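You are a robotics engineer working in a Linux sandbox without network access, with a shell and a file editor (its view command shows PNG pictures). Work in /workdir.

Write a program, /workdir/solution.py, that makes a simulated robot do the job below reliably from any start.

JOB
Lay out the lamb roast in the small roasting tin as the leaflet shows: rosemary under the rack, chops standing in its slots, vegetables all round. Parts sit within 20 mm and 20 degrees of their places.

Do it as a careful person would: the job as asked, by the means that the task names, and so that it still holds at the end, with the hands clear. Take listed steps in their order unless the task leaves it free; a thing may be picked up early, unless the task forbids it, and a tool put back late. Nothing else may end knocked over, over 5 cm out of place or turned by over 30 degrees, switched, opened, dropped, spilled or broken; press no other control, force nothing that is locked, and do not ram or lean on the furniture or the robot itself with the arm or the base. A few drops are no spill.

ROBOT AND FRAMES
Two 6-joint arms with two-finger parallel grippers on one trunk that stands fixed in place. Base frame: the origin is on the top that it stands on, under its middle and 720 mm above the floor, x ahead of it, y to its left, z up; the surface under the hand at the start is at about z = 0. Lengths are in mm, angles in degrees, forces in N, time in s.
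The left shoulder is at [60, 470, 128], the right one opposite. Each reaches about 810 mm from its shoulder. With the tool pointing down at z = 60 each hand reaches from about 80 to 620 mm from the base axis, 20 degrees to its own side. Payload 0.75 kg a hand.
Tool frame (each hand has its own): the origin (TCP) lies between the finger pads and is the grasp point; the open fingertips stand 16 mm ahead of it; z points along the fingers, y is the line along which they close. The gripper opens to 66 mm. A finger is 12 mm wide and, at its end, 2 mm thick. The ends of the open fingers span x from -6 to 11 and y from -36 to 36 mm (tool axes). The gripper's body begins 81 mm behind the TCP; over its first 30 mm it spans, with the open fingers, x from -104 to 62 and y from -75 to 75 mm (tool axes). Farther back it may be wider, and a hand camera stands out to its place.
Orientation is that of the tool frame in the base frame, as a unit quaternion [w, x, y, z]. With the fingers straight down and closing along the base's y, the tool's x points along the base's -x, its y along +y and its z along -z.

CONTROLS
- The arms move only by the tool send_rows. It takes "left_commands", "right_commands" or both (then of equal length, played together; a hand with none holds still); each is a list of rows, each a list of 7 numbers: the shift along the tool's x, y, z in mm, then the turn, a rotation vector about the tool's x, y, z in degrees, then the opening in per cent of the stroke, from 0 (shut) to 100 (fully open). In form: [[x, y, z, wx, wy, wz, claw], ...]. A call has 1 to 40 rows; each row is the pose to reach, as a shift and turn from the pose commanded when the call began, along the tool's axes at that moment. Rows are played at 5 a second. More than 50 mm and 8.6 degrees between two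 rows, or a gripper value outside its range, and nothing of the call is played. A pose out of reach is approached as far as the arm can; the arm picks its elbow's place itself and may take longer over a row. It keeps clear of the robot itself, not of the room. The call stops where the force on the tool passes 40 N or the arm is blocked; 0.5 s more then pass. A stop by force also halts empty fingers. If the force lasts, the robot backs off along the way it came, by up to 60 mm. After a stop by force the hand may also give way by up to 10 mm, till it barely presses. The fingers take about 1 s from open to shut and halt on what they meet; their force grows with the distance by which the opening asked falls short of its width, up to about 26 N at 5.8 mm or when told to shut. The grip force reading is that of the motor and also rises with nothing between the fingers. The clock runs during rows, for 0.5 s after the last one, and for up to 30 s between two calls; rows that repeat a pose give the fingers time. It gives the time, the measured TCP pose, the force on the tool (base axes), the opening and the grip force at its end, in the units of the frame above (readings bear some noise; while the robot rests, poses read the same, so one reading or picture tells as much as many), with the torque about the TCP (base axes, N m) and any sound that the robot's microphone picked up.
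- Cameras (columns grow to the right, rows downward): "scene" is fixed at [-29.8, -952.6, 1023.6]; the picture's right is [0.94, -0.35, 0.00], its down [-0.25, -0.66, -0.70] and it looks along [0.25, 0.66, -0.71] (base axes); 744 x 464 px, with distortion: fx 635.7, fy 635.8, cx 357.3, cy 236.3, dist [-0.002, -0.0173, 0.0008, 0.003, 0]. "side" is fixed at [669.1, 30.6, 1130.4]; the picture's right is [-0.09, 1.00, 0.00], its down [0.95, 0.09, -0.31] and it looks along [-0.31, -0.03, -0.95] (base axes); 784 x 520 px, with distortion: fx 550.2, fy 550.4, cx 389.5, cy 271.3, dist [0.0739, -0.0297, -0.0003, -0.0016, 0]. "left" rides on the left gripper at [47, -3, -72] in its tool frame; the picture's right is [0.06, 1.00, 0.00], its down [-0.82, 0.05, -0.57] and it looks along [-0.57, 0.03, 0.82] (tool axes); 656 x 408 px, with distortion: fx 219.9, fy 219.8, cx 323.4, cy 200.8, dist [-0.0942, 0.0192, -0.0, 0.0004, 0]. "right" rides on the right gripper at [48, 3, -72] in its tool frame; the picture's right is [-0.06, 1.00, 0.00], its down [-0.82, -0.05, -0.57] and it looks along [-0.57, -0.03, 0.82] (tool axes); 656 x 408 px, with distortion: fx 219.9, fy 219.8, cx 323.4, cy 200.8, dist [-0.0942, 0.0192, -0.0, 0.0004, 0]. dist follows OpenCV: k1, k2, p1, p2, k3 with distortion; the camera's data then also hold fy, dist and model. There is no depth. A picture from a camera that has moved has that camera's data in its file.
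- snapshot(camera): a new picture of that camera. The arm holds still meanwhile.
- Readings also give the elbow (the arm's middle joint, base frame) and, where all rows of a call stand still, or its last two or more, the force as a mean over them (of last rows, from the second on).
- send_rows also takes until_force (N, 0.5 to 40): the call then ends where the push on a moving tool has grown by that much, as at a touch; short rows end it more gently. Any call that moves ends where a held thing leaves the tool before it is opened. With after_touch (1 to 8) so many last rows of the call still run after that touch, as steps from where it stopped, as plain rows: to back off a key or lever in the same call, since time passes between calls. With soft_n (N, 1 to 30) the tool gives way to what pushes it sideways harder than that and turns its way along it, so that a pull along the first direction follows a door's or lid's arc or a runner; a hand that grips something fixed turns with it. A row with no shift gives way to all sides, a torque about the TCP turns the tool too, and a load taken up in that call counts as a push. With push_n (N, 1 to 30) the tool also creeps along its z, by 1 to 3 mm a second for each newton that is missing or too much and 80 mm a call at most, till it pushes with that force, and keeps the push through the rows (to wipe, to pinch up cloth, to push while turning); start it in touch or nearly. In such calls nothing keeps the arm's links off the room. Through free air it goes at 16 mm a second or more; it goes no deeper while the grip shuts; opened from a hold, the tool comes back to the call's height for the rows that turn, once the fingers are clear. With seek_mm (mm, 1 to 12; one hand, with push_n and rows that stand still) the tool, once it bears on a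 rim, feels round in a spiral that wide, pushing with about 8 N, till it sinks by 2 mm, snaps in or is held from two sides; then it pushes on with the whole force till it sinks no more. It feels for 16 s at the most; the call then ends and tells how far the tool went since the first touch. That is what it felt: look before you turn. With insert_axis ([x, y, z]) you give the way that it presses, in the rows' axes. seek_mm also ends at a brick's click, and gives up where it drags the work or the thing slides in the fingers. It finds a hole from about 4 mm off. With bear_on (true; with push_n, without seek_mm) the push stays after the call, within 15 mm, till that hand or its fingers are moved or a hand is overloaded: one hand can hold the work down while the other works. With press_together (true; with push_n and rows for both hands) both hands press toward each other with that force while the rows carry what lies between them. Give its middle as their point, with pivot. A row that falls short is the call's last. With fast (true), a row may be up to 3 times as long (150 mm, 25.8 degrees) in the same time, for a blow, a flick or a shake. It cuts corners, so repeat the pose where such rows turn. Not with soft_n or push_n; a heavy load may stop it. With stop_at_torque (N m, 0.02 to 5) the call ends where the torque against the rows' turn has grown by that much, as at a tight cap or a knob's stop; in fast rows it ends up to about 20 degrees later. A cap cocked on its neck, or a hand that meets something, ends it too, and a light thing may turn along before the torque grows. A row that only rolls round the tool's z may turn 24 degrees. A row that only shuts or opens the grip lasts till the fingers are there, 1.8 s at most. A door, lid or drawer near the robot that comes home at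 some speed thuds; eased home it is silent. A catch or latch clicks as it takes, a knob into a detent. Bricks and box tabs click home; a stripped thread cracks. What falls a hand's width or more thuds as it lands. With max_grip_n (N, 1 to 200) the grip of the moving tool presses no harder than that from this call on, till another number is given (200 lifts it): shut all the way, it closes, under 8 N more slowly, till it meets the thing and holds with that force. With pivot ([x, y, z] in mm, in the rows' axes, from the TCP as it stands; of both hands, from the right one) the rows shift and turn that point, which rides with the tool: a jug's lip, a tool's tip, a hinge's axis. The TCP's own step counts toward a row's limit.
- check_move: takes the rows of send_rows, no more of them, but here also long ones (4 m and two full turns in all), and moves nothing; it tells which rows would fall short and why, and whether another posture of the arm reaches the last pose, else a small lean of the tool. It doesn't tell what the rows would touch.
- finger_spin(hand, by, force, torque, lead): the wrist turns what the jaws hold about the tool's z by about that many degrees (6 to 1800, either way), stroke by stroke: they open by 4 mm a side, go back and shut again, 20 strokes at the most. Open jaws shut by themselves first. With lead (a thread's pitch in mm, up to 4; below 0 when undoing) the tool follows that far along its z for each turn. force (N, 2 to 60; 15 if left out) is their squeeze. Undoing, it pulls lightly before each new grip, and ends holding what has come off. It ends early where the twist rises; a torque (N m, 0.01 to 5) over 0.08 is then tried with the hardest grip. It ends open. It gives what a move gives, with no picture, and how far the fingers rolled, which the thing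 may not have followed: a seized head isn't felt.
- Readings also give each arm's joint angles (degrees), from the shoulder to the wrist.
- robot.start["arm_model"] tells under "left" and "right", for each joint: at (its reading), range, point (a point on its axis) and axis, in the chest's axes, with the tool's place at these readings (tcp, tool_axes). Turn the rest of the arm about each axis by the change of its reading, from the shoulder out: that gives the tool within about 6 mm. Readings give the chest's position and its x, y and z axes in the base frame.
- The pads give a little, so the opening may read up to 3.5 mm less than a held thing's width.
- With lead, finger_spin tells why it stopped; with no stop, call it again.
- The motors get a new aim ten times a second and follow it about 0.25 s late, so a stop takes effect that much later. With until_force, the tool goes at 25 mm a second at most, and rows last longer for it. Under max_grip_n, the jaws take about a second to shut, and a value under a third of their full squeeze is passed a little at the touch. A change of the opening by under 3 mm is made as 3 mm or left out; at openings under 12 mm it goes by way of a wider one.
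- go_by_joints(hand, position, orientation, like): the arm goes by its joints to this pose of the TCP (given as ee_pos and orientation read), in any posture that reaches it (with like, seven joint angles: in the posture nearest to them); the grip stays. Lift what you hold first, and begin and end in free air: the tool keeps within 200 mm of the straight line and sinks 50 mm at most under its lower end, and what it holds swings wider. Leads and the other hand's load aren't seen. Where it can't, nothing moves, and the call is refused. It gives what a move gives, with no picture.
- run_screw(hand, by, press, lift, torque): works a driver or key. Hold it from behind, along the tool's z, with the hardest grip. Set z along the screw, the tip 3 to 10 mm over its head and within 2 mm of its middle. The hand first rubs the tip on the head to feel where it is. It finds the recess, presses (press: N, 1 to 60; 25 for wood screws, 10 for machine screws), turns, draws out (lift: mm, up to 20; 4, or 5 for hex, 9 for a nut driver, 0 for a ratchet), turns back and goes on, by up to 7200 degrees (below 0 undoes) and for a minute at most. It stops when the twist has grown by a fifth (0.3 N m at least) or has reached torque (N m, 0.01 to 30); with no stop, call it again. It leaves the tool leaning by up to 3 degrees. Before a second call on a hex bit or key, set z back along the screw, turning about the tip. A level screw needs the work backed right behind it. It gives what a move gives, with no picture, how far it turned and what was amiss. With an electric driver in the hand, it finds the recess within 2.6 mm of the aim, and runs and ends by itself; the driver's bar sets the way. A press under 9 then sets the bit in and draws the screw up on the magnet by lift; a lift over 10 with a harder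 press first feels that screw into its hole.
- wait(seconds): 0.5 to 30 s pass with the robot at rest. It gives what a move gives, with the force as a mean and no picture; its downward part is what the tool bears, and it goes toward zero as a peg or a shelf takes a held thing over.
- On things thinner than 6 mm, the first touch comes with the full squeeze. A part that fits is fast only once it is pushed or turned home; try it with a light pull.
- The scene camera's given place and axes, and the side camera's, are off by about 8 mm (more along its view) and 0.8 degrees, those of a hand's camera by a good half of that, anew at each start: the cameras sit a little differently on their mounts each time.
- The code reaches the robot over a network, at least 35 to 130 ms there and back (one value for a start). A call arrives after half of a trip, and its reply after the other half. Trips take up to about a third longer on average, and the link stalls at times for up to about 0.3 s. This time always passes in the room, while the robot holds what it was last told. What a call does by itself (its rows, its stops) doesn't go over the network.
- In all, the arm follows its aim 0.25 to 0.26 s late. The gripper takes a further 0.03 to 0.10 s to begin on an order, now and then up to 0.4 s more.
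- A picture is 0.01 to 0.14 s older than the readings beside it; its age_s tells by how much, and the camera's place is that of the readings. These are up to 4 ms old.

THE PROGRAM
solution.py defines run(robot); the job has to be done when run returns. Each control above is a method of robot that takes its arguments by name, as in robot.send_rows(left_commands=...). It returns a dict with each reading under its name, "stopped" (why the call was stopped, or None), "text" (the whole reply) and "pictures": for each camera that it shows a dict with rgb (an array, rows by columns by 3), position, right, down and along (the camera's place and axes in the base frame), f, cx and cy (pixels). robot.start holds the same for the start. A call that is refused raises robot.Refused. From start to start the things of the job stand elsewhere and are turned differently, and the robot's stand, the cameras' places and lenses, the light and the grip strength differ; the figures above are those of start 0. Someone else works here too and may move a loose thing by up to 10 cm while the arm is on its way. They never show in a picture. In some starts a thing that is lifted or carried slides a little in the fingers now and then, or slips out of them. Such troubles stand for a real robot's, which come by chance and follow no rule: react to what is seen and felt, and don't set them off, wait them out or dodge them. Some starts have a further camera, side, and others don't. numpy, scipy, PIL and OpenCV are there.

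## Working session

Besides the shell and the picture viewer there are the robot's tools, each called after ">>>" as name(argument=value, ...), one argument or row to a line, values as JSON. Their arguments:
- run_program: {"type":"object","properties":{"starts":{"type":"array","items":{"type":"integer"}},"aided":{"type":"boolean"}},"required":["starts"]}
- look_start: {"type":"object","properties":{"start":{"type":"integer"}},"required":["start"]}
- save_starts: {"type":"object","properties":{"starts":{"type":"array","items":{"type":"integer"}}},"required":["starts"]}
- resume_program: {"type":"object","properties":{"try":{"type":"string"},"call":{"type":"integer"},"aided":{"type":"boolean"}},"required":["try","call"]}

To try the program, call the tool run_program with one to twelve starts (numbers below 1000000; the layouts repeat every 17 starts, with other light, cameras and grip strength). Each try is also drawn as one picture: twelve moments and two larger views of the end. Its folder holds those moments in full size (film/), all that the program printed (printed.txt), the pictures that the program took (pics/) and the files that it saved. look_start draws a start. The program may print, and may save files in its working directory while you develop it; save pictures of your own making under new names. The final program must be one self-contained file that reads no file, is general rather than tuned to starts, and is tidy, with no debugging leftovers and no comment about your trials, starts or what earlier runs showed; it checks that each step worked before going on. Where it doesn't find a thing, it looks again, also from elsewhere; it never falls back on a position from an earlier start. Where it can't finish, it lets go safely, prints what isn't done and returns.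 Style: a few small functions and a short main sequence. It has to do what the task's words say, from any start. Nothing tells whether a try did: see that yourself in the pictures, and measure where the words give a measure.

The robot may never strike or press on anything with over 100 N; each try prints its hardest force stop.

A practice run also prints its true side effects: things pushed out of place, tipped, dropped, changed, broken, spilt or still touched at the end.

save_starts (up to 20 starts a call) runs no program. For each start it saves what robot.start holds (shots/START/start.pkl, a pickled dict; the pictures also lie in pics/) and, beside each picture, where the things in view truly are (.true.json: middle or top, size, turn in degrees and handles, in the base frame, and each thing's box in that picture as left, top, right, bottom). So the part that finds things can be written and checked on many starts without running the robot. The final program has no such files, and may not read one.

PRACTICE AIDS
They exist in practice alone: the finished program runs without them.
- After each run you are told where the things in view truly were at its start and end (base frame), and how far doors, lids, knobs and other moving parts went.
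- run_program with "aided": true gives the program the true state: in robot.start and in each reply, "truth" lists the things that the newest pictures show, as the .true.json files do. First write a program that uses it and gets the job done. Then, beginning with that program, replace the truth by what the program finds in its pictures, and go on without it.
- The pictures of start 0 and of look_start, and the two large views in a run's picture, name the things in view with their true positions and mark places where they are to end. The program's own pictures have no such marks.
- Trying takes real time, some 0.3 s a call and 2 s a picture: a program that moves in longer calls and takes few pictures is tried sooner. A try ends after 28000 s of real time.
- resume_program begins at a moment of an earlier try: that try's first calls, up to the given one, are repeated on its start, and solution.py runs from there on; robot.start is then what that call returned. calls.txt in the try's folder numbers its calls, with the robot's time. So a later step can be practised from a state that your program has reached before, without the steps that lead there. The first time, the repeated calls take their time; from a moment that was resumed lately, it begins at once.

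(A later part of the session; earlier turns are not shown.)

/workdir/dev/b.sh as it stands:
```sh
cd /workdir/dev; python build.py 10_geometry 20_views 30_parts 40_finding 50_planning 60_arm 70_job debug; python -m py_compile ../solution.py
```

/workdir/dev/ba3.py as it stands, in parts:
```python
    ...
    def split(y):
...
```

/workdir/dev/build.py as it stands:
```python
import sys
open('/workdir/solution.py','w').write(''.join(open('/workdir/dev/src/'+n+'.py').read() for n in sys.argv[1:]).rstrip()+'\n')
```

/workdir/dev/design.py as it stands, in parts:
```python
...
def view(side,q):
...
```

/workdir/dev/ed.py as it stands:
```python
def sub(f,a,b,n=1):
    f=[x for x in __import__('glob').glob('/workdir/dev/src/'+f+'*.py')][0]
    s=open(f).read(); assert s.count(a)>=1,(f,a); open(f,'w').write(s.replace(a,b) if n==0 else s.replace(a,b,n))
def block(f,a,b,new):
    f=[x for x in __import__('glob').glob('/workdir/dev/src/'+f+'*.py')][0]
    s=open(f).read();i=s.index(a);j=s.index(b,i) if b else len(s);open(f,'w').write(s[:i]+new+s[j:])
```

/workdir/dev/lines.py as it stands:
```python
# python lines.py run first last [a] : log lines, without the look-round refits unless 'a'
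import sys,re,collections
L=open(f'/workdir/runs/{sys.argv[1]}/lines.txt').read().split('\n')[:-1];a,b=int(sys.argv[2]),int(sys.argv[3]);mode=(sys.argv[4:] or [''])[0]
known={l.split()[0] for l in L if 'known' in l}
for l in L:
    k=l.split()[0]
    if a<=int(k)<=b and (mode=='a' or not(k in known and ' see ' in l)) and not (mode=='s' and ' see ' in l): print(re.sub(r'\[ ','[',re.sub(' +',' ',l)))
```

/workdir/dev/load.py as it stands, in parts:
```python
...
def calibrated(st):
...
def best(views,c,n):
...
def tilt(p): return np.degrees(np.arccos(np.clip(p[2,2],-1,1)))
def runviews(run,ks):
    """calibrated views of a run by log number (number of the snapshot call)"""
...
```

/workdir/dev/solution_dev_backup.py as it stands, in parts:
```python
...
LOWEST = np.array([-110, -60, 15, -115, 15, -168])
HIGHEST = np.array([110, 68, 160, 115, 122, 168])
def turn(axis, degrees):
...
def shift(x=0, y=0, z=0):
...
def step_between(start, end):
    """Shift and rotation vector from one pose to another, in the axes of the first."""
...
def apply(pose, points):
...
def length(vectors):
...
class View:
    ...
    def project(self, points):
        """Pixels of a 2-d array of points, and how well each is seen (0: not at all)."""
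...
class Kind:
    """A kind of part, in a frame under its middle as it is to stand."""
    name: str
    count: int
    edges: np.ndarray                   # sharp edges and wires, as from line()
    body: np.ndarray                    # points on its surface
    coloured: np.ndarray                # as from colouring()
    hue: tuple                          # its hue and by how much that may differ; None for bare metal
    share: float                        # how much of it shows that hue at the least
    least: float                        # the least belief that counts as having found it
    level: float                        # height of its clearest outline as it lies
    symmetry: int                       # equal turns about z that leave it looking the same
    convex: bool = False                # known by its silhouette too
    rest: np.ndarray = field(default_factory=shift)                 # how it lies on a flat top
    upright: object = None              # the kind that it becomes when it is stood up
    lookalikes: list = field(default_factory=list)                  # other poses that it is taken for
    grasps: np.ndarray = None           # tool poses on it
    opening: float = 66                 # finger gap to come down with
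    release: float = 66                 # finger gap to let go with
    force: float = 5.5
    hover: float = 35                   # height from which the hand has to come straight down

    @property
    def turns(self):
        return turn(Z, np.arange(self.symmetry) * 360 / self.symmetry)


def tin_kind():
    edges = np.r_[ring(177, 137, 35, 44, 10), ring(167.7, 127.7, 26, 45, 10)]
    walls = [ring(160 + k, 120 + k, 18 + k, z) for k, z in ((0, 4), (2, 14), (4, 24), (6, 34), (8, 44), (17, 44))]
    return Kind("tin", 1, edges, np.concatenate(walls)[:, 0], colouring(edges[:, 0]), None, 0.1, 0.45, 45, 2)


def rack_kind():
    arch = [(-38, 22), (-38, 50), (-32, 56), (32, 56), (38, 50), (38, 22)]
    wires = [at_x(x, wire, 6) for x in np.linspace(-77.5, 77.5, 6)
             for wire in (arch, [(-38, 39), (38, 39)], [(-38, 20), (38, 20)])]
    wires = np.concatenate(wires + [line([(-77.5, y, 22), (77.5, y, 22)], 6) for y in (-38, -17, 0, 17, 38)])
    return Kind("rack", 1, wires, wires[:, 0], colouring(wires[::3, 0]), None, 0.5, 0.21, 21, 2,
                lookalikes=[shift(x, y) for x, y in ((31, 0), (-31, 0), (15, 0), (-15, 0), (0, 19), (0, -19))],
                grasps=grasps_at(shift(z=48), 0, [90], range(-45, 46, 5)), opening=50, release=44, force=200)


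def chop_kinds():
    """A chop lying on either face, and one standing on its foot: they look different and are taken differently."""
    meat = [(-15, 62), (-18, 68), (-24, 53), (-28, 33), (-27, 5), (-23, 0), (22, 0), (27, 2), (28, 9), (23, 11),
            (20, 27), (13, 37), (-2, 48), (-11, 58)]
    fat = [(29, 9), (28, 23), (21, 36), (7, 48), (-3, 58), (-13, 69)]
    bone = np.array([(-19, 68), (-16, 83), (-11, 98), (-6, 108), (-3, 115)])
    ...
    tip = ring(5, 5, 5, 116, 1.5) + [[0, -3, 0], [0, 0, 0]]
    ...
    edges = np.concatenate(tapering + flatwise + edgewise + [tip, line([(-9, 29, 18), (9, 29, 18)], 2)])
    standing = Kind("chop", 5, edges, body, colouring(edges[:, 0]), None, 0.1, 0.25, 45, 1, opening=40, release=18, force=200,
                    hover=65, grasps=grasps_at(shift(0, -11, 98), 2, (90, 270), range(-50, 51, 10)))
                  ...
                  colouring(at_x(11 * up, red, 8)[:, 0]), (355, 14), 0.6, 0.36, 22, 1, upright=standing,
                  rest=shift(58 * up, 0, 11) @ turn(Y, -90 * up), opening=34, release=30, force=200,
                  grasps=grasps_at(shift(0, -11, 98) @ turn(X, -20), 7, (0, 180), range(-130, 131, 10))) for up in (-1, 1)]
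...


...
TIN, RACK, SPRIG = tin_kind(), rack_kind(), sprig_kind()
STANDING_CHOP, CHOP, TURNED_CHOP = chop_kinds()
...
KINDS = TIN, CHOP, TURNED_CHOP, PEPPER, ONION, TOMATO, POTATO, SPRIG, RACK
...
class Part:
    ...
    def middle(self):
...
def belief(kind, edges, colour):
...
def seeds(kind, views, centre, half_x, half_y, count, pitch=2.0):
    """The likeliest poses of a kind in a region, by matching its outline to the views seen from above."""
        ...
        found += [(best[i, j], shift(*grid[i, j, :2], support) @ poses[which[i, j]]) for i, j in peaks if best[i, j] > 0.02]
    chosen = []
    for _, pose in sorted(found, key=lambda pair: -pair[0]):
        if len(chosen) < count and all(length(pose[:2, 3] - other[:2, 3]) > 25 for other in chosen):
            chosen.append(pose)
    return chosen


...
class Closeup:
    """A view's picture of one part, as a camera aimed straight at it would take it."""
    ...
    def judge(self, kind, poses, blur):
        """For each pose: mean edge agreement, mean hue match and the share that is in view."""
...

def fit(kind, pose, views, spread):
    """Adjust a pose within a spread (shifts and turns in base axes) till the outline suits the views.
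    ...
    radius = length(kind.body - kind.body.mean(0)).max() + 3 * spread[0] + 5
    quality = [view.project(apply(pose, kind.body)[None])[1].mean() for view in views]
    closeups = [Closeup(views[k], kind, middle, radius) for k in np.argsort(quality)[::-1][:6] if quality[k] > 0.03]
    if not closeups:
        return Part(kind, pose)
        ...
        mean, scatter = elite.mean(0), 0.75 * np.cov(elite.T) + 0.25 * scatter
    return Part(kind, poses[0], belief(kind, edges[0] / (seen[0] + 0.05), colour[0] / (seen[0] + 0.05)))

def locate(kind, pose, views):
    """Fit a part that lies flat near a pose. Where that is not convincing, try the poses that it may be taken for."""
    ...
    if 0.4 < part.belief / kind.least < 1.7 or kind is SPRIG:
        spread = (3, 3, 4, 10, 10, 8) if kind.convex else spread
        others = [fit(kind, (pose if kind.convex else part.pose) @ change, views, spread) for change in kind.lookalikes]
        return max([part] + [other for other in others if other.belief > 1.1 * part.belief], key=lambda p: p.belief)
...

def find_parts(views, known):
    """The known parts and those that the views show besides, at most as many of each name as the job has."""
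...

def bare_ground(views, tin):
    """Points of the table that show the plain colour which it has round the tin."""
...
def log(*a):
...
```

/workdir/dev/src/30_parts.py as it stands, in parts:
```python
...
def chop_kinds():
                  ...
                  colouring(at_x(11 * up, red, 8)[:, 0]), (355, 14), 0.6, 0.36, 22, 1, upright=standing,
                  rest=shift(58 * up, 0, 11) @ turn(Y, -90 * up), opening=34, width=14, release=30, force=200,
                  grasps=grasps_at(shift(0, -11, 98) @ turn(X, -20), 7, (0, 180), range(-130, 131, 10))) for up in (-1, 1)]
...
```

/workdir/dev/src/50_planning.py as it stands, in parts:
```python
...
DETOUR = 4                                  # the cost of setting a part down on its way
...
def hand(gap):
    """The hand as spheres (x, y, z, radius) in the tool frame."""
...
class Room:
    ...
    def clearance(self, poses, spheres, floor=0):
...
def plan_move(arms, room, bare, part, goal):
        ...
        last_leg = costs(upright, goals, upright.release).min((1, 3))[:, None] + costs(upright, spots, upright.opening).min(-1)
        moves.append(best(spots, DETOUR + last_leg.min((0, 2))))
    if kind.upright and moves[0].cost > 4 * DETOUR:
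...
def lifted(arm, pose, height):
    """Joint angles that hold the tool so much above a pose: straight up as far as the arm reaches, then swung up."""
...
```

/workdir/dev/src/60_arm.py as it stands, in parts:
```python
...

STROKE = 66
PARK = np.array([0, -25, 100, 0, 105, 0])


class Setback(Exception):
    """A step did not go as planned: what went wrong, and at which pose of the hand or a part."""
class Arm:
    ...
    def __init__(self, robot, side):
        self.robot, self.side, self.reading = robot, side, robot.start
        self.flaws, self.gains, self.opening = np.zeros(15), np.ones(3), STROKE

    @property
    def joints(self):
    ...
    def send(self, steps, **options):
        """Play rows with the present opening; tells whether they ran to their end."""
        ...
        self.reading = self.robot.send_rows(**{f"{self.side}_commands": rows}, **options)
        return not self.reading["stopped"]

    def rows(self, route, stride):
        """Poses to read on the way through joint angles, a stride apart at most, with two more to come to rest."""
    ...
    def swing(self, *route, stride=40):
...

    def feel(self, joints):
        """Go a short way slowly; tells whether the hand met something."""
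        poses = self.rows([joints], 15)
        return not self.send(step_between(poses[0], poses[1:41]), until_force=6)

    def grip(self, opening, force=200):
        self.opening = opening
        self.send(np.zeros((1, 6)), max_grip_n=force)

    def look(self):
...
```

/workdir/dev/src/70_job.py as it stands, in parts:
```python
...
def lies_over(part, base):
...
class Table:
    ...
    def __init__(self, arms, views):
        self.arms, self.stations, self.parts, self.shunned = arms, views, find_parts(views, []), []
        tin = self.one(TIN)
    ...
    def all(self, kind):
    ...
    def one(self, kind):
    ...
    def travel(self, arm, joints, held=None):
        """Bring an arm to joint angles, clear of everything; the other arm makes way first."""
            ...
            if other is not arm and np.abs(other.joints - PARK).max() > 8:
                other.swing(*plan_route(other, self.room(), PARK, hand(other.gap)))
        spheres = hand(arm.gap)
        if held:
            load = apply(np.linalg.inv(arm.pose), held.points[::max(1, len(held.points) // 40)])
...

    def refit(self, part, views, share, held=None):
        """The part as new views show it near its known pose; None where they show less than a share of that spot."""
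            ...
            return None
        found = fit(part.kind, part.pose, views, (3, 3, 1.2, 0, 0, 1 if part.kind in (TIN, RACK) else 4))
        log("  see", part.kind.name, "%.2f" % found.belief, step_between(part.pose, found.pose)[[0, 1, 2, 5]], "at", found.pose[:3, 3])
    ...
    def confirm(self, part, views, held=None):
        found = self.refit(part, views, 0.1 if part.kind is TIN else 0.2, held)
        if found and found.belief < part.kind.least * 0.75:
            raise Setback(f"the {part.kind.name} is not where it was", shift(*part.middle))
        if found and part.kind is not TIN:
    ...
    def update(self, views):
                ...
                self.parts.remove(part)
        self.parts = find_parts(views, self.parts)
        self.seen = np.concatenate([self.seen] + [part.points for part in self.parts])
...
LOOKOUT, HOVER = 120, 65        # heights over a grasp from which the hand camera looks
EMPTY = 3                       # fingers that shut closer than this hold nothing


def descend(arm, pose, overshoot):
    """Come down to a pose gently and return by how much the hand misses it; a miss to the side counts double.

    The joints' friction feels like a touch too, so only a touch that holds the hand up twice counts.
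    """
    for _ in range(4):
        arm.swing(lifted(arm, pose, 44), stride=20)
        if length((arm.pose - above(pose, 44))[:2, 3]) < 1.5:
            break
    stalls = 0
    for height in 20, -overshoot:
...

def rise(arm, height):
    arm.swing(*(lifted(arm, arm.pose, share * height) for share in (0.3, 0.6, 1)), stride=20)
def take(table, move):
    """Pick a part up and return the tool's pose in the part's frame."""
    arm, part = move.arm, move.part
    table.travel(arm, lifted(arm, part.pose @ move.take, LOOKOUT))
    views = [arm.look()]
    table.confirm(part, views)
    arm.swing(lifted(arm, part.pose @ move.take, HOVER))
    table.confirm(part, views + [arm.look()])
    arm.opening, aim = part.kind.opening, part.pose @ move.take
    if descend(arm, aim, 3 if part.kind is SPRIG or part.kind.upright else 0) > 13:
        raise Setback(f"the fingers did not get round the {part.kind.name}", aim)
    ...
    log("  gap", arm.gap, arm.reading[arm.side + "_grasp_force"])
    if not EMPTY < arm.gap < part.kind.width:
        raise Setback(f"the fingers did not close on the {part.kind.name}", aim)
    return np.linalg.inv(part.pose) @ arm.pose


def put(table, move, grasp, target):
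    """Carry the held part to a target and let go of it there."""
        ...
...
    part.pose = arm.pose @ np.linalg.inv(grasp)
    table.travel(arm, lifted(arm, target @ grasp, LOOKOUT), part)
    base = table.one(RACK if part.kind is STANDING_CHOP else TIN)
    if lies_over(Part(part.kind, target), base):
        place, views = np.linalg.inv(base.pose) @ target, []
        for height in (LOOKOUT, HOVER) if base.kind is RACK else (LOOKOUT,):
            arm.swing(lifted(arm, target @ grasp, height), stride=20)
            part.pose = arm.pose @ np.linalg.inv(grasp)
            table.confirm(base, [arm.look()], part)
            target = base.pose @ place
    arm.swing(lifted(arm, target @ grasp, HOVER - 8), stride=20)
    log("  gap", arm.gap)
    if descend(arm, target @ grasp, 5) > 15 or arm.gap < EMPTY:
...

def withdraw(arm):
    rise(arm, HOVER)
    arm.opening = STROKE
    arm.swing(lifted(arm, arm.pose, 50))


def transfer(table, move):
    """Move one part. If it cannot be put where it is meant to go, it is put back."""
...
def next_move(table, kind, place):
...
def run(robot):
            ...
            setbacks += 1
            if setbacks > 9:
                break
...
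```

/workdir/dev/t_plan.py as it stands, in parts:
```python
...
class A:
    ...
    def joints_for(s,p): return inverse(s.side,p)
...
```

View /workdir/view/a.png

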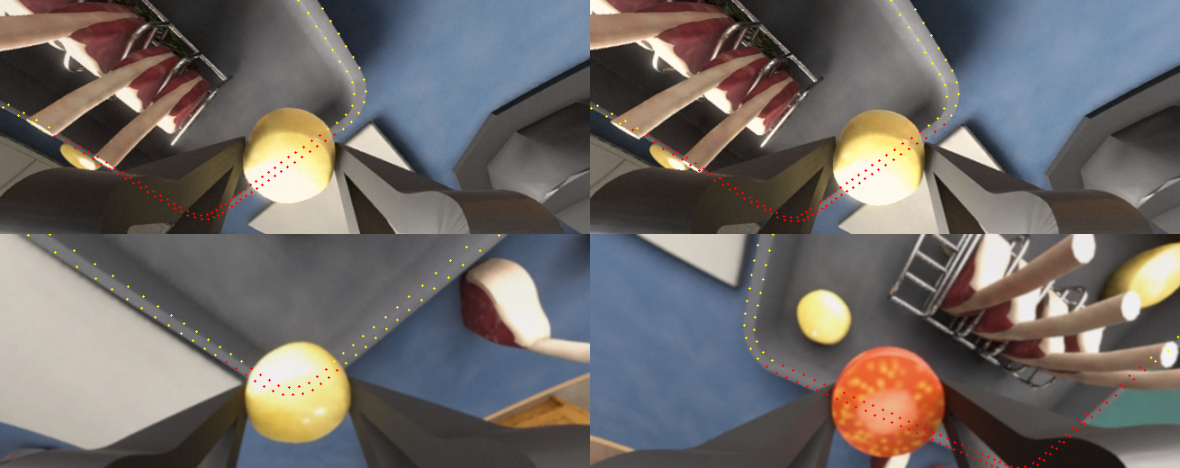

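```bash
cd /workdir/dev
python - <<'E'
from ed import *
block('60','    def feel(','    def grip(','''    def feel(self, joints):
        """Take one small step down; tells whether the hand bears on something."""
        poses = self.rows([joints], 12)
        return not self.send(step_between(poses[0], poses[1:-1][:40])) or self.reading[f"{self.side}_force"][Z] > TOUCH

''')
sub('60','STROKE = 66\n','STROKE = 66\nTOUCH = 7                       # more upward force than the joints\' friction accounts for\n')
block('70','def descend(','def rise(','''def descend(arm, pose, overshoot):
    """Come down to a pose in small steps, as far as a touch. Returns the miss, in which a sideways one counts double."""
    for height in 53, 44, 36, 26, 16, 8, 2, -2, -6:
        if height >= -overshoot and arm.feel(lifted(arm, pose, height)):
            break
    log("  down", arm.reading[arm.side + "_force"][Z], (arm.pose - pose)[:3, 3], step_between(pose, arm.pose)[3:])
    return length((arm.pose - pose)[:3, 3] * [2, 2, 1])


''')
sub('70','descend(arm, aim, 3 if','descend(arm, aim, 2 if')
sub('70','descend(arm, target @ grasp, 5)','descend(arm, target @ grasp, 6)')
sub('70','''    arm.swing(lifted(arm, target @ grasp, HOVER - 8), stride=20)
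''','')
sub('70','''        for height in (LOOKOUT, HOVER) if base.kind is RACK else (LOOKOUT,):
            arm.swing(lifted(arm, target @ grasp, height), stride=20)
            part.pose = arm.pose @ np.linalg.inv(grasp)
            table.confirm(base, [arm.look()], part)
            target = base.pose @ place
''','''        part.pose = arm.pose @ np.linalg.inv(grasp)
        table.confirm(base, [arm.look()], part)
        target = base.pose @ place
    arm.swing(lifted(arm, target @ grasp, HOVER), stride=20)
    if base.kind is RACK and lies_over(Part(part.kind, target), base):
        part.pose = arm.pose @ np.linalg.inv(grasp)
        table.confirm(base, [arm.look()], part)
        target = base.pose @ place
''')
sub('70','place, views = np.linalg.inv(base.pose) @ target, []','place = np.linalg.inv(base.pose) @ target')
sub('70','''    table.travel(arm, lifted(arm, part.pose @ move.take, LOOKOUT))
    views = [arm.look()]
    table.confirm(part, views)
    arm.swing(lifted(arm, part.pose @ move.take, HOVER))
''','''    views = [table.look_at(arm, part.pose @ move.take)]
    table.confirm(part, views)
    table.travel(arm, lifted(arm, part.pose @ move.take, HOVER))
''')
sub('70','''    return np.linalg.inv(part.pose) @ arm.pose
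''','''    part.pose = shift(*step_between(aim, arm.pose)[Y] * aim[:3, Y]) @ part.pose
    return np.linalg.inv(part.pose) @ arm.pose
''')
sub('70','''    def refit(self''','''    def look_at(self, arm, grasp):
        """A view of the spot where the hand is to grasp, from as far to the side as there is room for."""
        room = self.room()
        for side in 90, -90, 50, -50:
            vantage = shift(z=60) @ grasp @ shift(0, side, -70)
            joints = arm.joints_for(vantage)
            if np.all((joints > LOWEST) & (joints < HIGHEST)) and room.clearance(vantage, hand(STROKE)) > 20:
                break
        else:
            joints = lifted(arm, grasp, LOOKOUT)
        self.travel(arm, joints)
        return arm.look()

    def refit(self''')
sub('70','(3, 3, 1.2, 0, 0, 1 if part.kind in (TIN, RACK) else 4)','(3, 3, 1.2, 0, 0, part.kind.play)')
sub('30','''    hover: float = 35 ''','''    play: float = 4                     # by how much it may be turned from what is expected
    hover: float = 35 ''')
sub('30','None, 0.1, 0.45, 45, 2)','None, 0.1, 0.45, 45, 2, play=1)')
sub('30','release=44, force=200)','release=44, force=20, play=1.5)')
sub('30','release=18, force=200,','release=18, force=20, play=8,')
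sub('30','release=30, force=200,','release=30, force=20,')
sub('40','belief(kind, edges[0] / (seen[0] + 0.05), colour[0] / (seen[0] + 0.05))','belief(kind, *np.array([edges[0], colour[0]]) / (seen[0] + 0.02))')
sub('70','found.belief < part.kind.least * 0.75:\n            raise','found.belief < part.kind.least * (0.5 if part.kind is TIN else 0.7):\n            raise')
sub('70','''def withdraw(arm):
    rise(arm, HOVER)
    arm.opening = STROKE
    arm.swing(lifted(arm, arm.pose, 50))


''','')
sub('70','''        withdraw(arm)
''','''        rise(arm, HOVER + 10)
        arm.opening = STROKE
''')
sub('70','''        views = [arm.look()]
        table.confirm(table''','''        views = [table.look_at(arm, part.pose @ grasp)]
        table.confirm(table''')
E
sed -n '/^def put/,/^def next_move/p' src/70_job.py
```

```text
def put(table, move, grasp, target):
    """Carry the held part to a target and let go of it there."""
    arm, part = move.arm, move.part
    rise(arm, HOVER)
    if arm.gap < EMPTY:
        raise Setback(f"the {part.kind.name} did not come along", part.pose @ grasp)
    part.pose = arm.pose @ np.linalg.inv(grasp)
    table.travel(arm, lifted(arm, target @ grasp, LOOKOUT), part)
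    base = table.one(RACK if part.kind is STANDING_CHOP else TIN)
    if lies_over(Part(part.kind, target), base):
        place = np.linalg.inv(base.pose) @ target
        part.pose = arm.pose @ np.linalg.inv(grasp)
        table.confirm(base, [arm.look()], part)
        target = base.pose @ place
    arm.swing(lifted(arm, target @ grasp, HOVER), stride=20)
    if base.kind is RACK and lies_over(Part(part.kind, target), base):
        part.pose = arm.pose @ np.linalg.inv(grasp)
        table.confirm(base, [arm.look()], part)
        target = base.pose @ place
    log("  gap", arm.gap)
    if descend(arm, target @ grasp, 6) > 15 or arm.gap < EMPTY:
        raise Setback(f"the {part.kind.name} did not get down to its place", target @ grasp)
    arm.grip(part.kind.release)
    part.pose = target
    if part.kind.upright and target[Z, Z] > 0.9:
        part.kind = part.kind.upright


def transfer(table, move):
    """Move one part. If it cannot be put where it is meant to go, it is put back."""
    arm, part = move.arm, move.part
    try:
        grasp, origin = take(table, move), part.pose
        try:
            put(table, move, grasp, move.target @ move.put @ np.linalg.inv(move.take))
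        except Setback:
            if arm.gap > EMPTY:
                put(table, move, grasp, origin)
            raise
    finally:
        if not arm.opening:
            arm.grip(part.kind.release)
        rise(arm, HOVER + 10)
        arm.opening = STROKE
    if lies_over(part, table.one(TIN)):
        views = [table.look_at(arm, part.pose @ grasp)]
        table.confirm(table.one(TIN), views)
        table.confirm(part, views)


def next_move(table, kind, place):
```

```bash
cd /workdir/dev; python - <<'E'
from ed import *
sub('70','spheres = hand(arm.gap)\n','spheres = hand(max(arm.gap, arm.opening))\n')
sub('70','PARK, hand(other.gap))','PARK, hand(STROKE))')
sub('60','''np.ones(3), STROKE
''','''np.ones(3), STROKE
        self.holds = False
''')
sub('60','''        return not self.reading["stopped"]
''','''        if self.gap < EMPTY or "left the tool" in (self.reading["stopped"] or ""):
            self.holds = False
        return not self.reading["stopped"]
''')
sub('60','''        self.send(np.zeros((1, 6)), max_grip_n=force)
''','''        self.holds = not opening
        self.send(np.zeros((1, 6)), max_grip_n=force)
''')
sub('70','EMPTY = 3                       # fingers that shut closer than this hold nothing\n','')
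sub('60','TOUCH = 7 ','EMPTY = 3                       # fingers that shut closer than this hold nothing\nTOUCH = 7 ')
sub('70','if not EMPTY < arm.gap < part.kind.width:','if not arm.holds or arm.gap > part.kind.width:')
block('70','def put(','def next_move(','''def put(table, move, grasp, target):
    """Carry the held part to a target and let go of it there. In the tin it goes by what the camera sees below."""
    arm, part = move.arm, move.part
    base = table.one(RACK if part.kind is STANDING_CHOP else TIN)
    place = np.linalg.inv(base.pose) @ target
    rise(arm, HOVER)
    for height in LOOKOUT, HOVER:
        if not arm.holds:
            raise Setback(f"the {part.kind.name} slipped", arm.pose)
        part.pose = arm.pose @ np.linalg.inv(grasp)
        if height == LOOKOUT:
            table.travel(arm, lifted(arm, target @ grasp, height), part)
        else:
            arm.swing(lifted(arm, target @ grasp, height), stride=20)
        part.pose = arm.pose @ np.linalg.inv(grasp)
        if lies_over(Part(part.kind, target), base) and (height == LOOKOUT or base.kind is RACK):
            table.confirm(base, [arm.look()], part)
            target = base.pose @ place
    log("  gap", arm.gap)
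    if descend(arm, target @ grasp, 6) > 15 or not arm.holds:
        raise Setback(f"the {part.kind.name} did not get down to its place", target @ grasp)
    arm.grip(part.kind.release)
    part.pose = target
    if part.kind.upright and target[Z, Z] > 0.9:
        part.kind = part.kind.upright


def transfer(table, move):
    """Move one part and check it. If it cannot be put where it is meant to go, it is put back."""
    arm, part = move.arm, move.part
    try:
        grasp, origin = take(table, move), part.pose
        try:
            put(table, move, grasp, move.target @ move.put @ np.linalg.inv(move.take))
        except Setback:
            if arm.holds:
                put(table, move, grasp, origin)
            raise
    finally:
        if not arm.opening:
            table.parts.remove(part)
            arm.grip(part.kind.release)
        if arm.opening < STROKE:
            rise(arm, HOVER + 10)
            arm.opening = STROKE
    if lies_over(part, table.one(TIN)):
        views = [table.look_at(arm, part.pose @ grasp)]
        table.confirm(table.one(TIN), views)
        table.confirm(part, views)


''')
sub('70','self.parts = find_parts(views, self.parts)','self.parts = find_parts(views, self.parts, [pose[:3, 3] for pose in self.shunned[::-1][:3]])')
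sub('70','find_parts(views, []), []','find_parts(views, [], []), []')
sub('70','setbacks > 9','setbacks > 12')
block('40','def find_parts(','def bare_ground(','''def standing_seeds(views, spot):
    """The likeliest poses of a standing chop round a spot, of many tried at random."""
    closeups = [Closeup(view, STANDING_CHOP, np.r_[spot[:2], 50], 200) for view in best_views(views, [[*spot[:2], 50]])]
    x, y, yaw = np.random.uniform([-120, -120, 0], [120, 120, 360], (30000, 3)).T
    poses = shift(spot[X] + x, spot[Y] + y, np.random.choice([0, 0, 12, 24], len(x))) @ turn(Z, yaw)
    scores = []
    for some in np.split(poses, 10):
        edges, _, seen = sum((closeup.judge(STANDING_CHOP, some, 2.5) for closeup in closeups), np.zeros((3, 1)))
        scores.append(edges / (seen + 0.5))
    return distinct(poses[np.argsort(-np.concatenate(scores))[:300]], 8)


def find_parts(views, known, spots):
    """The known parts and those that the views show besides, at most as many of each name as the job has.

    A chop can only be standing near one of the spots where the hand has been at work.
    """
    parts = list(known)

    def missing(kind):
        return kind.count > sum(part.kind.name == kind.name for part in parts)

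    def free(part):
        return part.kind in (TIN, RACK) or all(
            length((part.middle - other.middle)[:2]) > 22 for other in parts if other.kind not in (TIN, RACK))

    def add(kind, poses):
        for pose in poses:
            if missing(kind) and free(Part(kind, pose)):
                part = locate(kind, pose, views)
                if part.belief > kind.least and free(part):
                    parts.append(part)

    for kind in filter(missing, KINDS):
        add(kind, seeds(kind, views, (345, -70), 345, 760, kind.count + 5))
    for spot in spots:
        if missing(STANDING_CHOP):
            add(STANDING_CHOP, standing_seeds(views, spot))
    return parts


''')
sub('40','''    chosen = []
    for _, pose in sorted(found, key=lambda pair: -pair[0]):
        if len(chosen) < count and all(length(pose[:2, 3] - other[:2, 3]) > 25 for other in chosen):
            chosen.append(pose)
    return chosen
''','''    return distinct([pose for _, pose in sorted(found, key=lambda pair: -pair[0])], count)


def distinct(poses, count):
    """The first few of some poses that lie well apart."""
    chosen = []
    for pose in poses:
        if len(chosen) < count and all(length(pose[:2, 3] - other[:2, 3]) > 25 for other in chosen):
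            chosen.append(pose)
    return chosen
''')
sub('40','''    quality = [view.project(apply(pose, kind.body)[None])[1].mean() for view in views]
    closeups = [Closeup(views[k], kind, middle, radius) for k in np.argsort(quality)[::-1][:6] if quality[k] > 0.03]
''','''    closeups = [Closeup(view, kind, middle, radius) for view in best_views(views, apply(pose, kind.body))]
''')
sub('40','def fit(','''def best_views(views, points):
    quality = [view.project(np.array([points], float))[1].mean() for view in views]
    return [views[k] for k in np.argsort(quality)[::-1][:6] if quality[k] > 0.03]


def fit(''')
sub('50','''        moves.append(best(spots, DETOUR + last_leg.min((0, 2))))''','''        doubtful = sum(length((spots - failed)[:, :2, 3]) < 100 for failed in room.shunned)
        moves.append(best(spots, DETOUR + last_leg.min((0, 2)) + 2 * doubtful))''')
E
cat > t_stand.py <<'E'
exec(open('load.py').read())
for run,ks,spot in (('015_start39',range(267,277),(369,270,0)),('015_start41',range(304,314),(136,-128,0)),('015_start41',range(430,440),(150,-160,0)),('015_start41',range(283,292),(140,-130,0))):
    V,log,S=runviews(run,ks);V=list(V.values());t0=time.time();P=standing_seeds(V,np.array(spot,float));t1=time.time()
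    print(run,len(V),'%.0fs'%(t1-t0),[(t['centre'],t['yaw']) for t in V[0].truth if 'chop' in t['name'] and 55<t['centre'][2]<62][:1])
    for p in P[:4]:
        f=locate(STANDING_CHOP,p,V);print('  ',p[:3,3].round(),round(yaw(p)),'->',f.pose[:3,3].round(),round(yaw(f.pose)),round(f.belief,2))
E
python t_stand.py
```

```text
015_start39 5 3s [([391.0, 266.0, 59.0], -82.0)]
   [396. 275.   0.] -72 -> [393. 272.   3.] -79 0.3
   [458. 155.  24.] 179 -> [450. 153.  25.] -177 0.18
   [442. 185.  24.] 2 -> [440. 185.  29.] 6 0.19
   [254. 243.   0.] -98 -> [255. 244.  -1.] -99 0.2
015_start41 5 3s [([153.0, -148.0, 59.0], -108.0)]
   [ 154. -150.    0.] -100 -> [ 151. -149.    2.] -108 0.49
   [ 207. -107.    0.] 15 -> [ 205. -108.   -2.] 20 0.17
   [ 224. -140.    0.] 7 -> [ 224. -136.   -2.] 10 0.16
   [ 216. -164.    0.] 8 -> [ 215. -165.   -1.] 7 0.14
015_start41 5 3s [([154.0, -142.0, 59.0], -101.0)]
   [ 157. -148.    0.] -92 -> [ 153. -143.    3.] -102 0.45
   [ 135. -136.    0.] -102 -> [ 145. -139.   -5.] -102 0.37
   [ 206. -103.   12.] 9 -> [ 208. -107.    8.] 14 0.17
   [203. -74.  12.] 7 -> [204. -76.   7.] 18 0.17
015_start41 5 2s [([151.0, -147.0, 59.0], -108.0)]
   [ 156. -152.   12.] -111 -> [ 154. -150.   10.] -109 0.5
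   [ 126. -141.   12.] -108 -> [ 133. -143.   11.] -108 0.41
   [ 101. -132.    0.] 72 -> [ 107. -133.   -4.] 70 0.27
   [ 164. -177.   24.] 67 -> [ 162. -177.   22.] 67 0.19
```

```bash
cd /workdir/dev; python - <<'E'
from ed import *
sub('30','''opening=34, width=14,''','''lookalikes=[shift(z=20) @ turn(Y, 22 * up) @ shift(z=-20), turn(Z, 22), turn(Z, -22)],
                  opening=34, width=14,''')
sub('40','''        spread = (3, 3, 4, 10, 10, 8) if kind.convex else spread
        others = [fit(kind, (pose if kind.convex else part.pose) @ change, views, spread) for change in kind.lookalikes]''','''        spread, pose = (spread, part.pose) if kind in (RACK, SPRIG) else ((3, 3, 4, 10, 10, 8), pose)
        others = [fit(kind, pose @ change, views, spread) for change in kind.lookalikes]''')
E
cat > t_tilt.py <<'E'
exec(open('load.py').read())
for ks in (range(306,316),range(370,379),range(405,415)):
    V,log,S=runviews('015_start39',ks);V=list(V.values())
    for kind in (CHOP,TURNED_CHOP):
        for p in seeds(kind,V,(370,260),80,80,2):
            f0=fit(kind,p,V,(3,3,3,0,0,5));f=locate(kind,p,V);print(len(V),kind is CHOP,f0.middle.round(),round(f0.belief,2),'->',f.middle.round(),round(f.belief,2),'tilt',round(tilt(f.pose)),f.pose[:3,0])
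for st in (0,3,8,13):
    V,truth,P=calibrated(st);print(st,[(round(f.belief,2),round(tilt(f.pose))) for f in [locate(CHOP,p,V) for p in seeds(CHOP,V,(345,200),345,400,5)]])
E
python t_tilt.py
```

```text
5 True [373. 265.  10.] 0.39 -> [375. 263.  27.] 0.58 tilt 64 [-0.31 -0.31 -0.9 ]
5 True [404. 271.  10.] 0.19 -> [402. 268.  17.] 0.22 tilt 92 [-0.17 -0.35 -0.92]
5 False [399. 259.  23.] 0.25 -> [399. 260.  18.] 0.32 tilt 92 [0.3  0.22 0.93]
5 False [362. 264.  20.] 0.21 -> [364. 264.  27.] 0.28 tilt 80 [0.08 0.38 0.92]
5 True [374. 265.  12.] 0.4 -> [375. 263.  27.] 0.59 tilt 64 [-0.34 -0.28 -0.9 ]
5 True [406. 267.  13.] 0.2 -> [405. 265.  17.] 0.29 tilt 79 [-0.04 -0.52 -0.85]
5 False [399. 260.  15.] 0.31 -> [399. 261.  18.] 0.34 tilt 93 [0.34 0.26 0.9 ]
5 False [361. 263.  30.] 0.2 -> [366. 264.  30.] 0.32 tilt 81 [-0.    0.51  0.86]
5 True [373. 265.  10.] 0.33 -> [375. 263.  26.] 0.56 tilt 63 [-0.32 -0.31 -0.89]
5 True [406. 270.  11.] 0.2 -> [398. 265.  22.] 0.27 tilt 70 [ 0.17 -0.41 -0.9 ]
5 False [399. 262.   9.] 0.24 -> [399. 260.  19.] 0.28 tilt 87 [0.23 0.3  0.93]
5 False [360. 265.  15.] 0.22 -> [362. 266.  21.] 0.26 tilt 81 [0.09 0.34 0.93]
0 [(np.float64(0.61), 90), (np.float64(0.57), 90), (np.float64(0.57), 90), (np.float64(0.54), 90), (np.float64(0.56), 90)]
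3 [(np.float64(0.62), 90), (np.float64(0.63), 90), (np.float64(0.58), 90), (np.float64(0.62), 90), (np.float64(0.6), 90)]
8 [(np.float64(0.61), 90), (np.float64(0.62), 90), (np.float64(0.57), 90), (np.float64(0.58), 90), (np.float64(0.58), 90)]
13 [(np.float64(0.57), 90), (np.float64(0.57), 90), (np.float64(0.57), 90), (np.float64(0.56), 90), (np.float64(0.57), 90)]
```

```bash
cd /workdir/dev; sh b.sh
```

```text
(no output)
```

>>> run_program(
  starts=[42,43,50],
  aided=true,
)

```text
start 42: the program ran to its end; ended at 1154 s after 569 calls; force stops 0; side effects: none; picture: runs/016_start42/film.png
truly, at the start (base frame, mm): small roasting tin middle [383.0, -82.0, 23.0], turned -3.0 degrees; long rosemary sprig middle [417.0, 198.0, 17.0], turned -174.0 degrees; long rosemary sprig middle [379.0, 103.0, 5.0], turned -162.0 degrees; wire chop rack middle [552.0, 277.0, 29.0], turned 109.0 degrees; lamb chop middle [217.0, 403.0, 23.0], turned -11.0 degrees; lamb chop middle [307.0, 408.0, 23.0], turned -13.0 degrees; lamb chop middle [393.0, 409.0, 23.0], turned -10.0 degrees; lamb chop middle [221.0, 252.0, 23.0], turned 169.0 degrees; lamb chop middle [298.0, 254.0, 23.0], turned 166.0 degrees; potato round middle [133.0, -331.0, 12.0], turned 97.0 degrees; potato round middle [286.0, -376.0, 24.0], turned 83.0 degrees; potato round middle [556.0, -360.0, 12.0], turned -13.0 degrees; potato round middle [564.0, -506.0, 12.0], turned 134.0 degrees; tomato half middle [134.0, -201.0, 14.0], turned 66.0 degrees; tomato half middle [226.0, -282.0, 26.0], turned -113.0 degrees; tomato half middle [227.0, -464.0, 26.0], turned 2.0 degrees
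truly, at the end (base frame, mm): small roasting tin middle [383.0, -81.0, 23.0], turned -3.0 degrees; long rosemary sprig middle [383.0, -67.0, 9.0], turned -3.0 degrees; long rosemary sprig middle [384.0, -106.0, 9.0], turned 3.0 degrees; wire chop rack middle [384.0, -83.0, 33.0], turned -3.0 degrees; lamb chop middle [351.0, -80.0, 82.0], turned -2.0 degrees; lamb chop middle [447.0, -86.0, 82.0], turned -2.0 degrees; lamb chop middle [416.0, -84.0, 82.0], turned -4.0 degrees; lamb chop middle [382.0, -84.0, 82.0], turned -3.0 degrees; lamb chop middle [313.0, 254.0, 23.0], turned 161.0 degrees; potato round middle [133.0, -331.0, 12.0], turned 97.0 degrees; potato round middle [286.0, -376.0, 24.0], turned 83.0 degrees; potato round middle [556.0, -360.0, 12.0], turned -13.0 degrees; potato round middle [564.0, -506.0, 12.0], turned 134.0 degrees; tomato half middle [134.0, -201.0, 14.0], turned 66.0 degrees; tomato half middle [226.0, -282.0, 26.0], turned -113.0 degrees; tomato half middle [227.0, -464.0, 26.0], turned 2.0 degrees
the left arm was stopped in row 6 (left hand): the held thing left the tool; the commanded
the chop is not where it was
the chop is not where it was
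the chop is not where it was
the chop is not where it was
the chop is not where it was
the chop is not where it was
the chop is not where it was
the chop is not where it was
the chop is not where it was
the chop is not where it was
the chop is not where it was
the chop is not where it was
open: ['chop', 'potato', 'potato', 'potato', 'potato', 'tomato', 'tomato', 'tomato', 'tomato', 'pepper', 'pepper', 'onion', 'onion']
calls 570 cpu 144

start 43: the program ran to its end; ended at 978 s after 543 calls; force stops 0; side effects: none; picture: runs/016_start43/film.png
truly, at the start (base frame, mm): small roasting tin middle [280.0, 26.0, 23.0], turned 8.0 degrees; long rosemary sprig middle [550.0, 160.0, 5.0], turned 99.0 degrees; long rosemary sprig middle [403.0, 310.0, 17.0], turned -90.0 degrees; wire chop rack middle [541.0, 370.0, 29.0], turned -135.0 degrees; lamb chop middle [206.0, 461.0, 23.0], turned -13.0 degrees; lamb chop middle [296.0, 463.0, 23.0], turned -15.0 degrees; lamb chop middle [382.0, 461.0, 23.0], turned -12.0 degrees; lamb chop middle [205.0, 310.0, 23.0], turned 167.0 degrees; lamb chop middle [282.0, 310.0, 23.0], turned 164.0 degrees; potato round middle [176.0, -215.0, 12.0], turned -74.0 degrees; potato round middle [330.0, -297.0, 24.0], turned 18.0 degrees; potato round middle [572.0, -360.0, 12.0], turned -2.0 degrees; potato round middle [533.0, -68.0, 12.0], turned -149.0 degrees; tomato half middle [371.0, -373.0, 26.0], turned 39.0 degrees; tomato half middle [335.0, -487.0, 14.0], turned -26.0 degrees; tomato half middle [500.0, -297.0, 26.0], turned -3.0 degrees
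truly, at the end (base frame, mm): small roasting tin middle [281.0, 24.0, 23.0], turned 8.0 degrees; long rosemary sprig middle [287.0, 12.0, 9.0], turned -173.0 degrees; long rosemary sprig middle [278.0, 48.0, 9.0], turned -174.0 degrees; wire chop rack middle [282.0, 22.0, 33.0], turned -172.0 degrees; lamb chop middle [286.0, 196.0, 11.0], turned 84.0 degrees; lamb chop middle [252.0, 20.0, 82.0], turned -171.0 degrees; lamb chop middle [220.0, 10.0, 82.0], turned -170.0 degrees; lamb chop middle [314.0, 30.0, 82.0], turned -170.0 degrees; lamb chop middle [282.0, 24.0, 82.0], turned -172.0 degrees; potato round middle [176.0, -215.0, 12.0], turned -74.0 degrees; potato round middle [330.0, -297.0, 24.0], turned 18.0 degrees; potato round middle [572.0, -360.0, 12.0], turned -2.0 degrees; potato round middle [533.0, -68.0, 12.0], turned -149.0 degrees; tomato half middle [371.0, -373.0, 26.0], turned 39.0 degrees; tomato half middle [335.0, -487.0, 14.0], turned -26.0 degrees; tomato half middle [500.0, -297.0, 26.0], turned -3.0 degrees
the rack is not where it was
the chop is not where it was
the chop is not where it was
the chop is not where it was
the chop is not where it was
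the chop is not where it was
the chop is not where it was
the chop is not where it was
the chop is not where it was
the chop is not where it was
the chop is not where it was
the chop is not where it was
the chop is not where it was
open: ['chop', 'potato', 'potato', 'potato', 'potato', 'tomato', 'tomato', 'tomato', 'tomato', 'pepper', 'pepper', 'onion', 'onion']
calls 544 cpu 138

start 50: the program ran to its end; ended at 1711 s after 1035 calls; force stops 0; side effects: none; picture: runs/016_start50/film.png
truly, at the start (base frame, mm): small roasting tin middle [303.0, -14.0, 23.0], turned 84.0 degrees; long rosemary sprig middle [515.0, 85.0, 5.0], turned 69.0 degrees; long rosemary sprig middle [363.0, 266.0, 17.0], turned 85.0 degrees; wire chop rack middle [592.0, 355.0, 29.0], turned -15.0 degrees; lamb chop middle [243.0, 424.0, 23.0], turned -19.0 degrees; lamb chop middle [333.0, 416.0, 23.0], turned -21.0 degrees; lamb chop middle [418.0, 405.0, 23.0], turned -18.0 degrees; lamb chop middle [226.0, 274.0, 23.0], turned 161.0 degrees; lamb chop middle [302.0, 265.0, 23.0], turned 158.0 degrees; potato round middle [239.0, -398.0, 24.0], turned -175.0 degrees; potato round middle [389.0, -262.0, 24.0], turned -84.0 degrees; potato round middle [420.0, -533.0, 12.0], turned -135.0 degrees; potato round middle [478.0, -316.0, 24.0], turned -139.0 degrees; tomato half middle [135.0, -317.0, 14.0], turned -171.0 degrees; tomato half middle [313.0, -296.0, 26.0], turned -106.0 degrees; tomato half middle [496.0, -107.0, 14.0], turned -177.0 degrees
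truly, at the end (base frame, mm): small roasting tin middle [303.0, -14.0, 23.0], turned 84.0 degrees; long rosemary sprig middle [319.0, -15.0, 9.0], turned -96.0 degrees; long rosemary sprig middle [282.0, -9.0, 9.0], turned -96.0 degrees; wire chop rack middle [301.0, -17.0, 33.0], turned 84.0 degrees; lamb chop middle [305.0, 15.0, 82.0], turned -97.0 degrees; lamb chop middle [298.0, -48.0, 82.0], turned -96.0 degrees; lamb chop middle [295.0, -78.0, 82.0], turned -95.0 degrees; lamb chop middle [295.0, -17.0, 82.0], turned -95.0 degrees; lamb chop middle [304.0, 47.0, 82.0], turned -93.0 degrees; potato round middle [370.0, -143.0, 16.0], turned -112.0 degrees; potato round middle [236.0, 116.0, 16.0], turned 99.0 degrees; potato round middle [213.0, -129.0, 16.0], turned 64.0 degrees; potato round middle [396.0, 101.0, 16.0], turned -26.0 degrees; tomato half middle [376.0, -83.0, 18.0], turned 167.0 degrees; tomato half middle [230.0, 54.0, 18.0], turned 69.0 degrees; tomato half middle [391.0, 39.0, 18.0], turned 175.0 degrees
the chop did not get down to its place
the chop did not get down to its place
the tin is not where it was
the tin is not where it was
the tin is not where it was
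open: []
calls 1036 cpu 162
```

```bash
cd /workdir/dev; python lines.py 016_start50 0 2000 | grep -B4 -A1 SETBACK | cut -c1-110; echo; python lines.py 016_start42 335 400 | cut -c1-110; echo;  python lines.py 016_start43 300 400 | cut -c1-110
```

```text
326 gap 9.5
332 down 9.5 [5.7 0.1 14. ] [-0.1 -1. 0.2]
335 gap 9.5
343 down 8.3 [-1.2 0.4 0.1] [-0.1 0.3 -0.1]
345 SETBACK the chop did not get down to its place
355 known ti ch ch ch ch pe pe on on to to to to po po po po sp sp ra ch
--
370 gap 9.5
377 down 12.3 [4.9 -0.9 11.6] [-1. -1.3 0. ]
380 gap 9.5
388 down 15.9 [3.5 0.5 1.3] [0.7 -0.1 0.9]
390 SETBACK the chop did not get down to its place
400 known ti ch ch ch ch pe pe on on to to to to po po po po sp sp ra ch
--
581 gap 45.1 7.9
584 see tin 0.20 [2.2 2.3 -0.2 1.1] at [301.7 -16.7 -1. ]
587 gap 45.1
595 down 10.1 [1.3 -1. -0.9] [-0.3 -0. 0.1]
597 SETBACK the tin is not where it was
608 known ti ch ch ch ch pe pe on on to to to to po po po po sp sp ra ch
--
621 gap 44.8 7.6
624 see tin 0.17 [-1.4 2.3 -1.4 1.1] at [302.4 -12. -2.7]
627 gap 44.8
635 down 9.6 [0. -1.6 -0.5] [0.1 0.3 0.1]
637 SETBACK the tin is not where it was
648 known ti ch ch ch ch pe pe on on to to to to po po po po sp sp ra ch
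--
661 gap 44.2 7.5
664 see tin 0.21 [1.5 2.4 -1.7 -0.9] at [302. -15. -3.2]
667 gap 44.0
674 down 7.6 [0.1 -1. 3.6] [-0.5 0.3 -0.2]
676 SETBACK the tin is not where it was
687 known ti ch ch ch ch pe pe on on to to to to po po po po sp sp ra ch

338 see tin 0.58 [0.5 -0.9 -0.7 0.2] at [386.7 -84.2 -1.9]
338 see chop 0.25 [1.5 -3.5 -0.6 -2.9] at [385.8 -89.1 25.1]
338 chop left 16.1 [231.7 383.1 22.3] -> [520.1 419.6 11. ] lean 0 0
341 see chop 0.00 [1.3 -3.2 9.2 -0. ] at [230.9 352.1 20.9]
341 SETBACK the chop is not where it was
352 known ti ch ch ch ch ch pe pe on on to to to to po po po po sp ra sp
352 chop left 16.1 [238.5 389.9 21.1] -> [507. 381.3 11. ] lean 0 0
354 see chop 0.00 [0.7 -4.3 -0.7 -0. ] at [238.4 349.1 20.4]
354 SETBACK the chop is not where it was
365 known ti ch ch ch ch ch pe pe on on to to to to po po po po sp ra sp
365 chop left 14.4 [245.8 390.4 21. ] -> [160. -160. 0.] lean 30 62
367 see chop 0.61 [0.3 -0.8 -0.2 0. ] at [240.5 350.2 20.7]
369 see chop 0.61 [-1.4 -0.1 1.9 -0. ] at [240.6 352.2 22.1]
377 down 26.5 [0.9 -0. 1.4] [-0.2 -0.3 -0.3]
378 gap 9.8 18.5
381 gap 9.4
390 down 11.7 [0.7 -1.7 2.3] [0.4 1. -0.1]
392 chop right 0.1 [155.5 -158.9 40.2] -> [353.5 -84.4 25.7] lean 0 0
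395 see chop 0.34 [2.7 -0.7 -0.5 -2.9] at [158.6 -162.5 -0.5]
397 see chop 0.32 [-1. -2.5 1.3 2.8] at [156.5 -160.8 0.8]

300 see chop 0.43 [-0. -0.6 0.2 -2.8] at [500.8 270.8 0.4]
307 down 2.6 [0.5 1.3 1.1] [-0.2 -0.2 0. ]
308 gap 8.8 20.0
311 see rack 0.30 [2.2 -0.3 0.8 0.9] at [288.7 24.7 3.2]
313 see rack 0.34 [-2.7 0.6 -0.4 -1.1] at [286. 24.9 2.8]
313 gap 8.8
322 down 10.0 [-0. -0.3 -5. ] [-0.1 -0.3 -0.1]
326 see tin 0.52 [-0.8 -0.7 0.2 -0. ] at [286.4 25.1 -0.3]
326 see chop 0.25 [1.1 0.1 -0.3 2.9] at [284.9 24.7 26.9]
326 chop left 7.1 [201.8 327.3 22.6] -> [360. 210. 0.] lean 30 62
328 see chop 0.62 [-0.9 5. -4.1 -0. ] at [210.5 371.7 23.4]
330 see chop 0.65 [-0.1 0.2 0.4 0. ] at [210.6 371.3 23.5]
338 down 12.1 [-0.3 -0.3 -0.6] [0.1 0. -0.4]
339 gap 9.9 18.0
342 gap 9.5
350 down 9.9 [-0.9 -1.1 2.4] [0.3 -0.7 0.4]
352 chop left 0.1 [355.5 211. 40.2] -> [316.6 29.5 27.3] lean 0 0
354 see chop 0.36 [0.4 -1.9 -0.3 -1.5] at [358.1 210. -0.3]
356 see chop 0.42 [0.5 0.2 -1.1 -1.5] at [358.1 209.4 -1.4]
363 down 3.3 [-0.4 -1. 2.3] [-0.1 0.3 -0.1]
364 gap 8.8 18.3
367 see rack 0.29 [-0.2 -0.2 -0.6 -0.1] at [285.8 24.7 2.2]
369 see rack 0.38 [0.6 0.3 -0.5 0.2] at [286.4 25.1 1.7]
369 gap 8.8
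378 down 5.2 [0.4 0.2 -5. ] [-0. -0.1 -0.2]
382 see tin 0.57 [-0.9 -0.9 0.4 -0.2] at [286.4 25.4 -0. ]
382 see chop 0.29 [-1.5 -1.6 -0.5 9.3] at [318.3 31.5 25.6]
382 chop left 19.9 [209.6 442.8 22.1] -> [347.1 210.2 11. ] lean 40 40
386 see chop 0.75 [-1.7 -6. 5.2 -0. ] at [211.3 407.8 23.8]
394 down 14.8 [-0.6 0.2 -0.3] [-0.1 0.1 -0.1]
395 gap 9.7 18.4
398 gap 9.2
```

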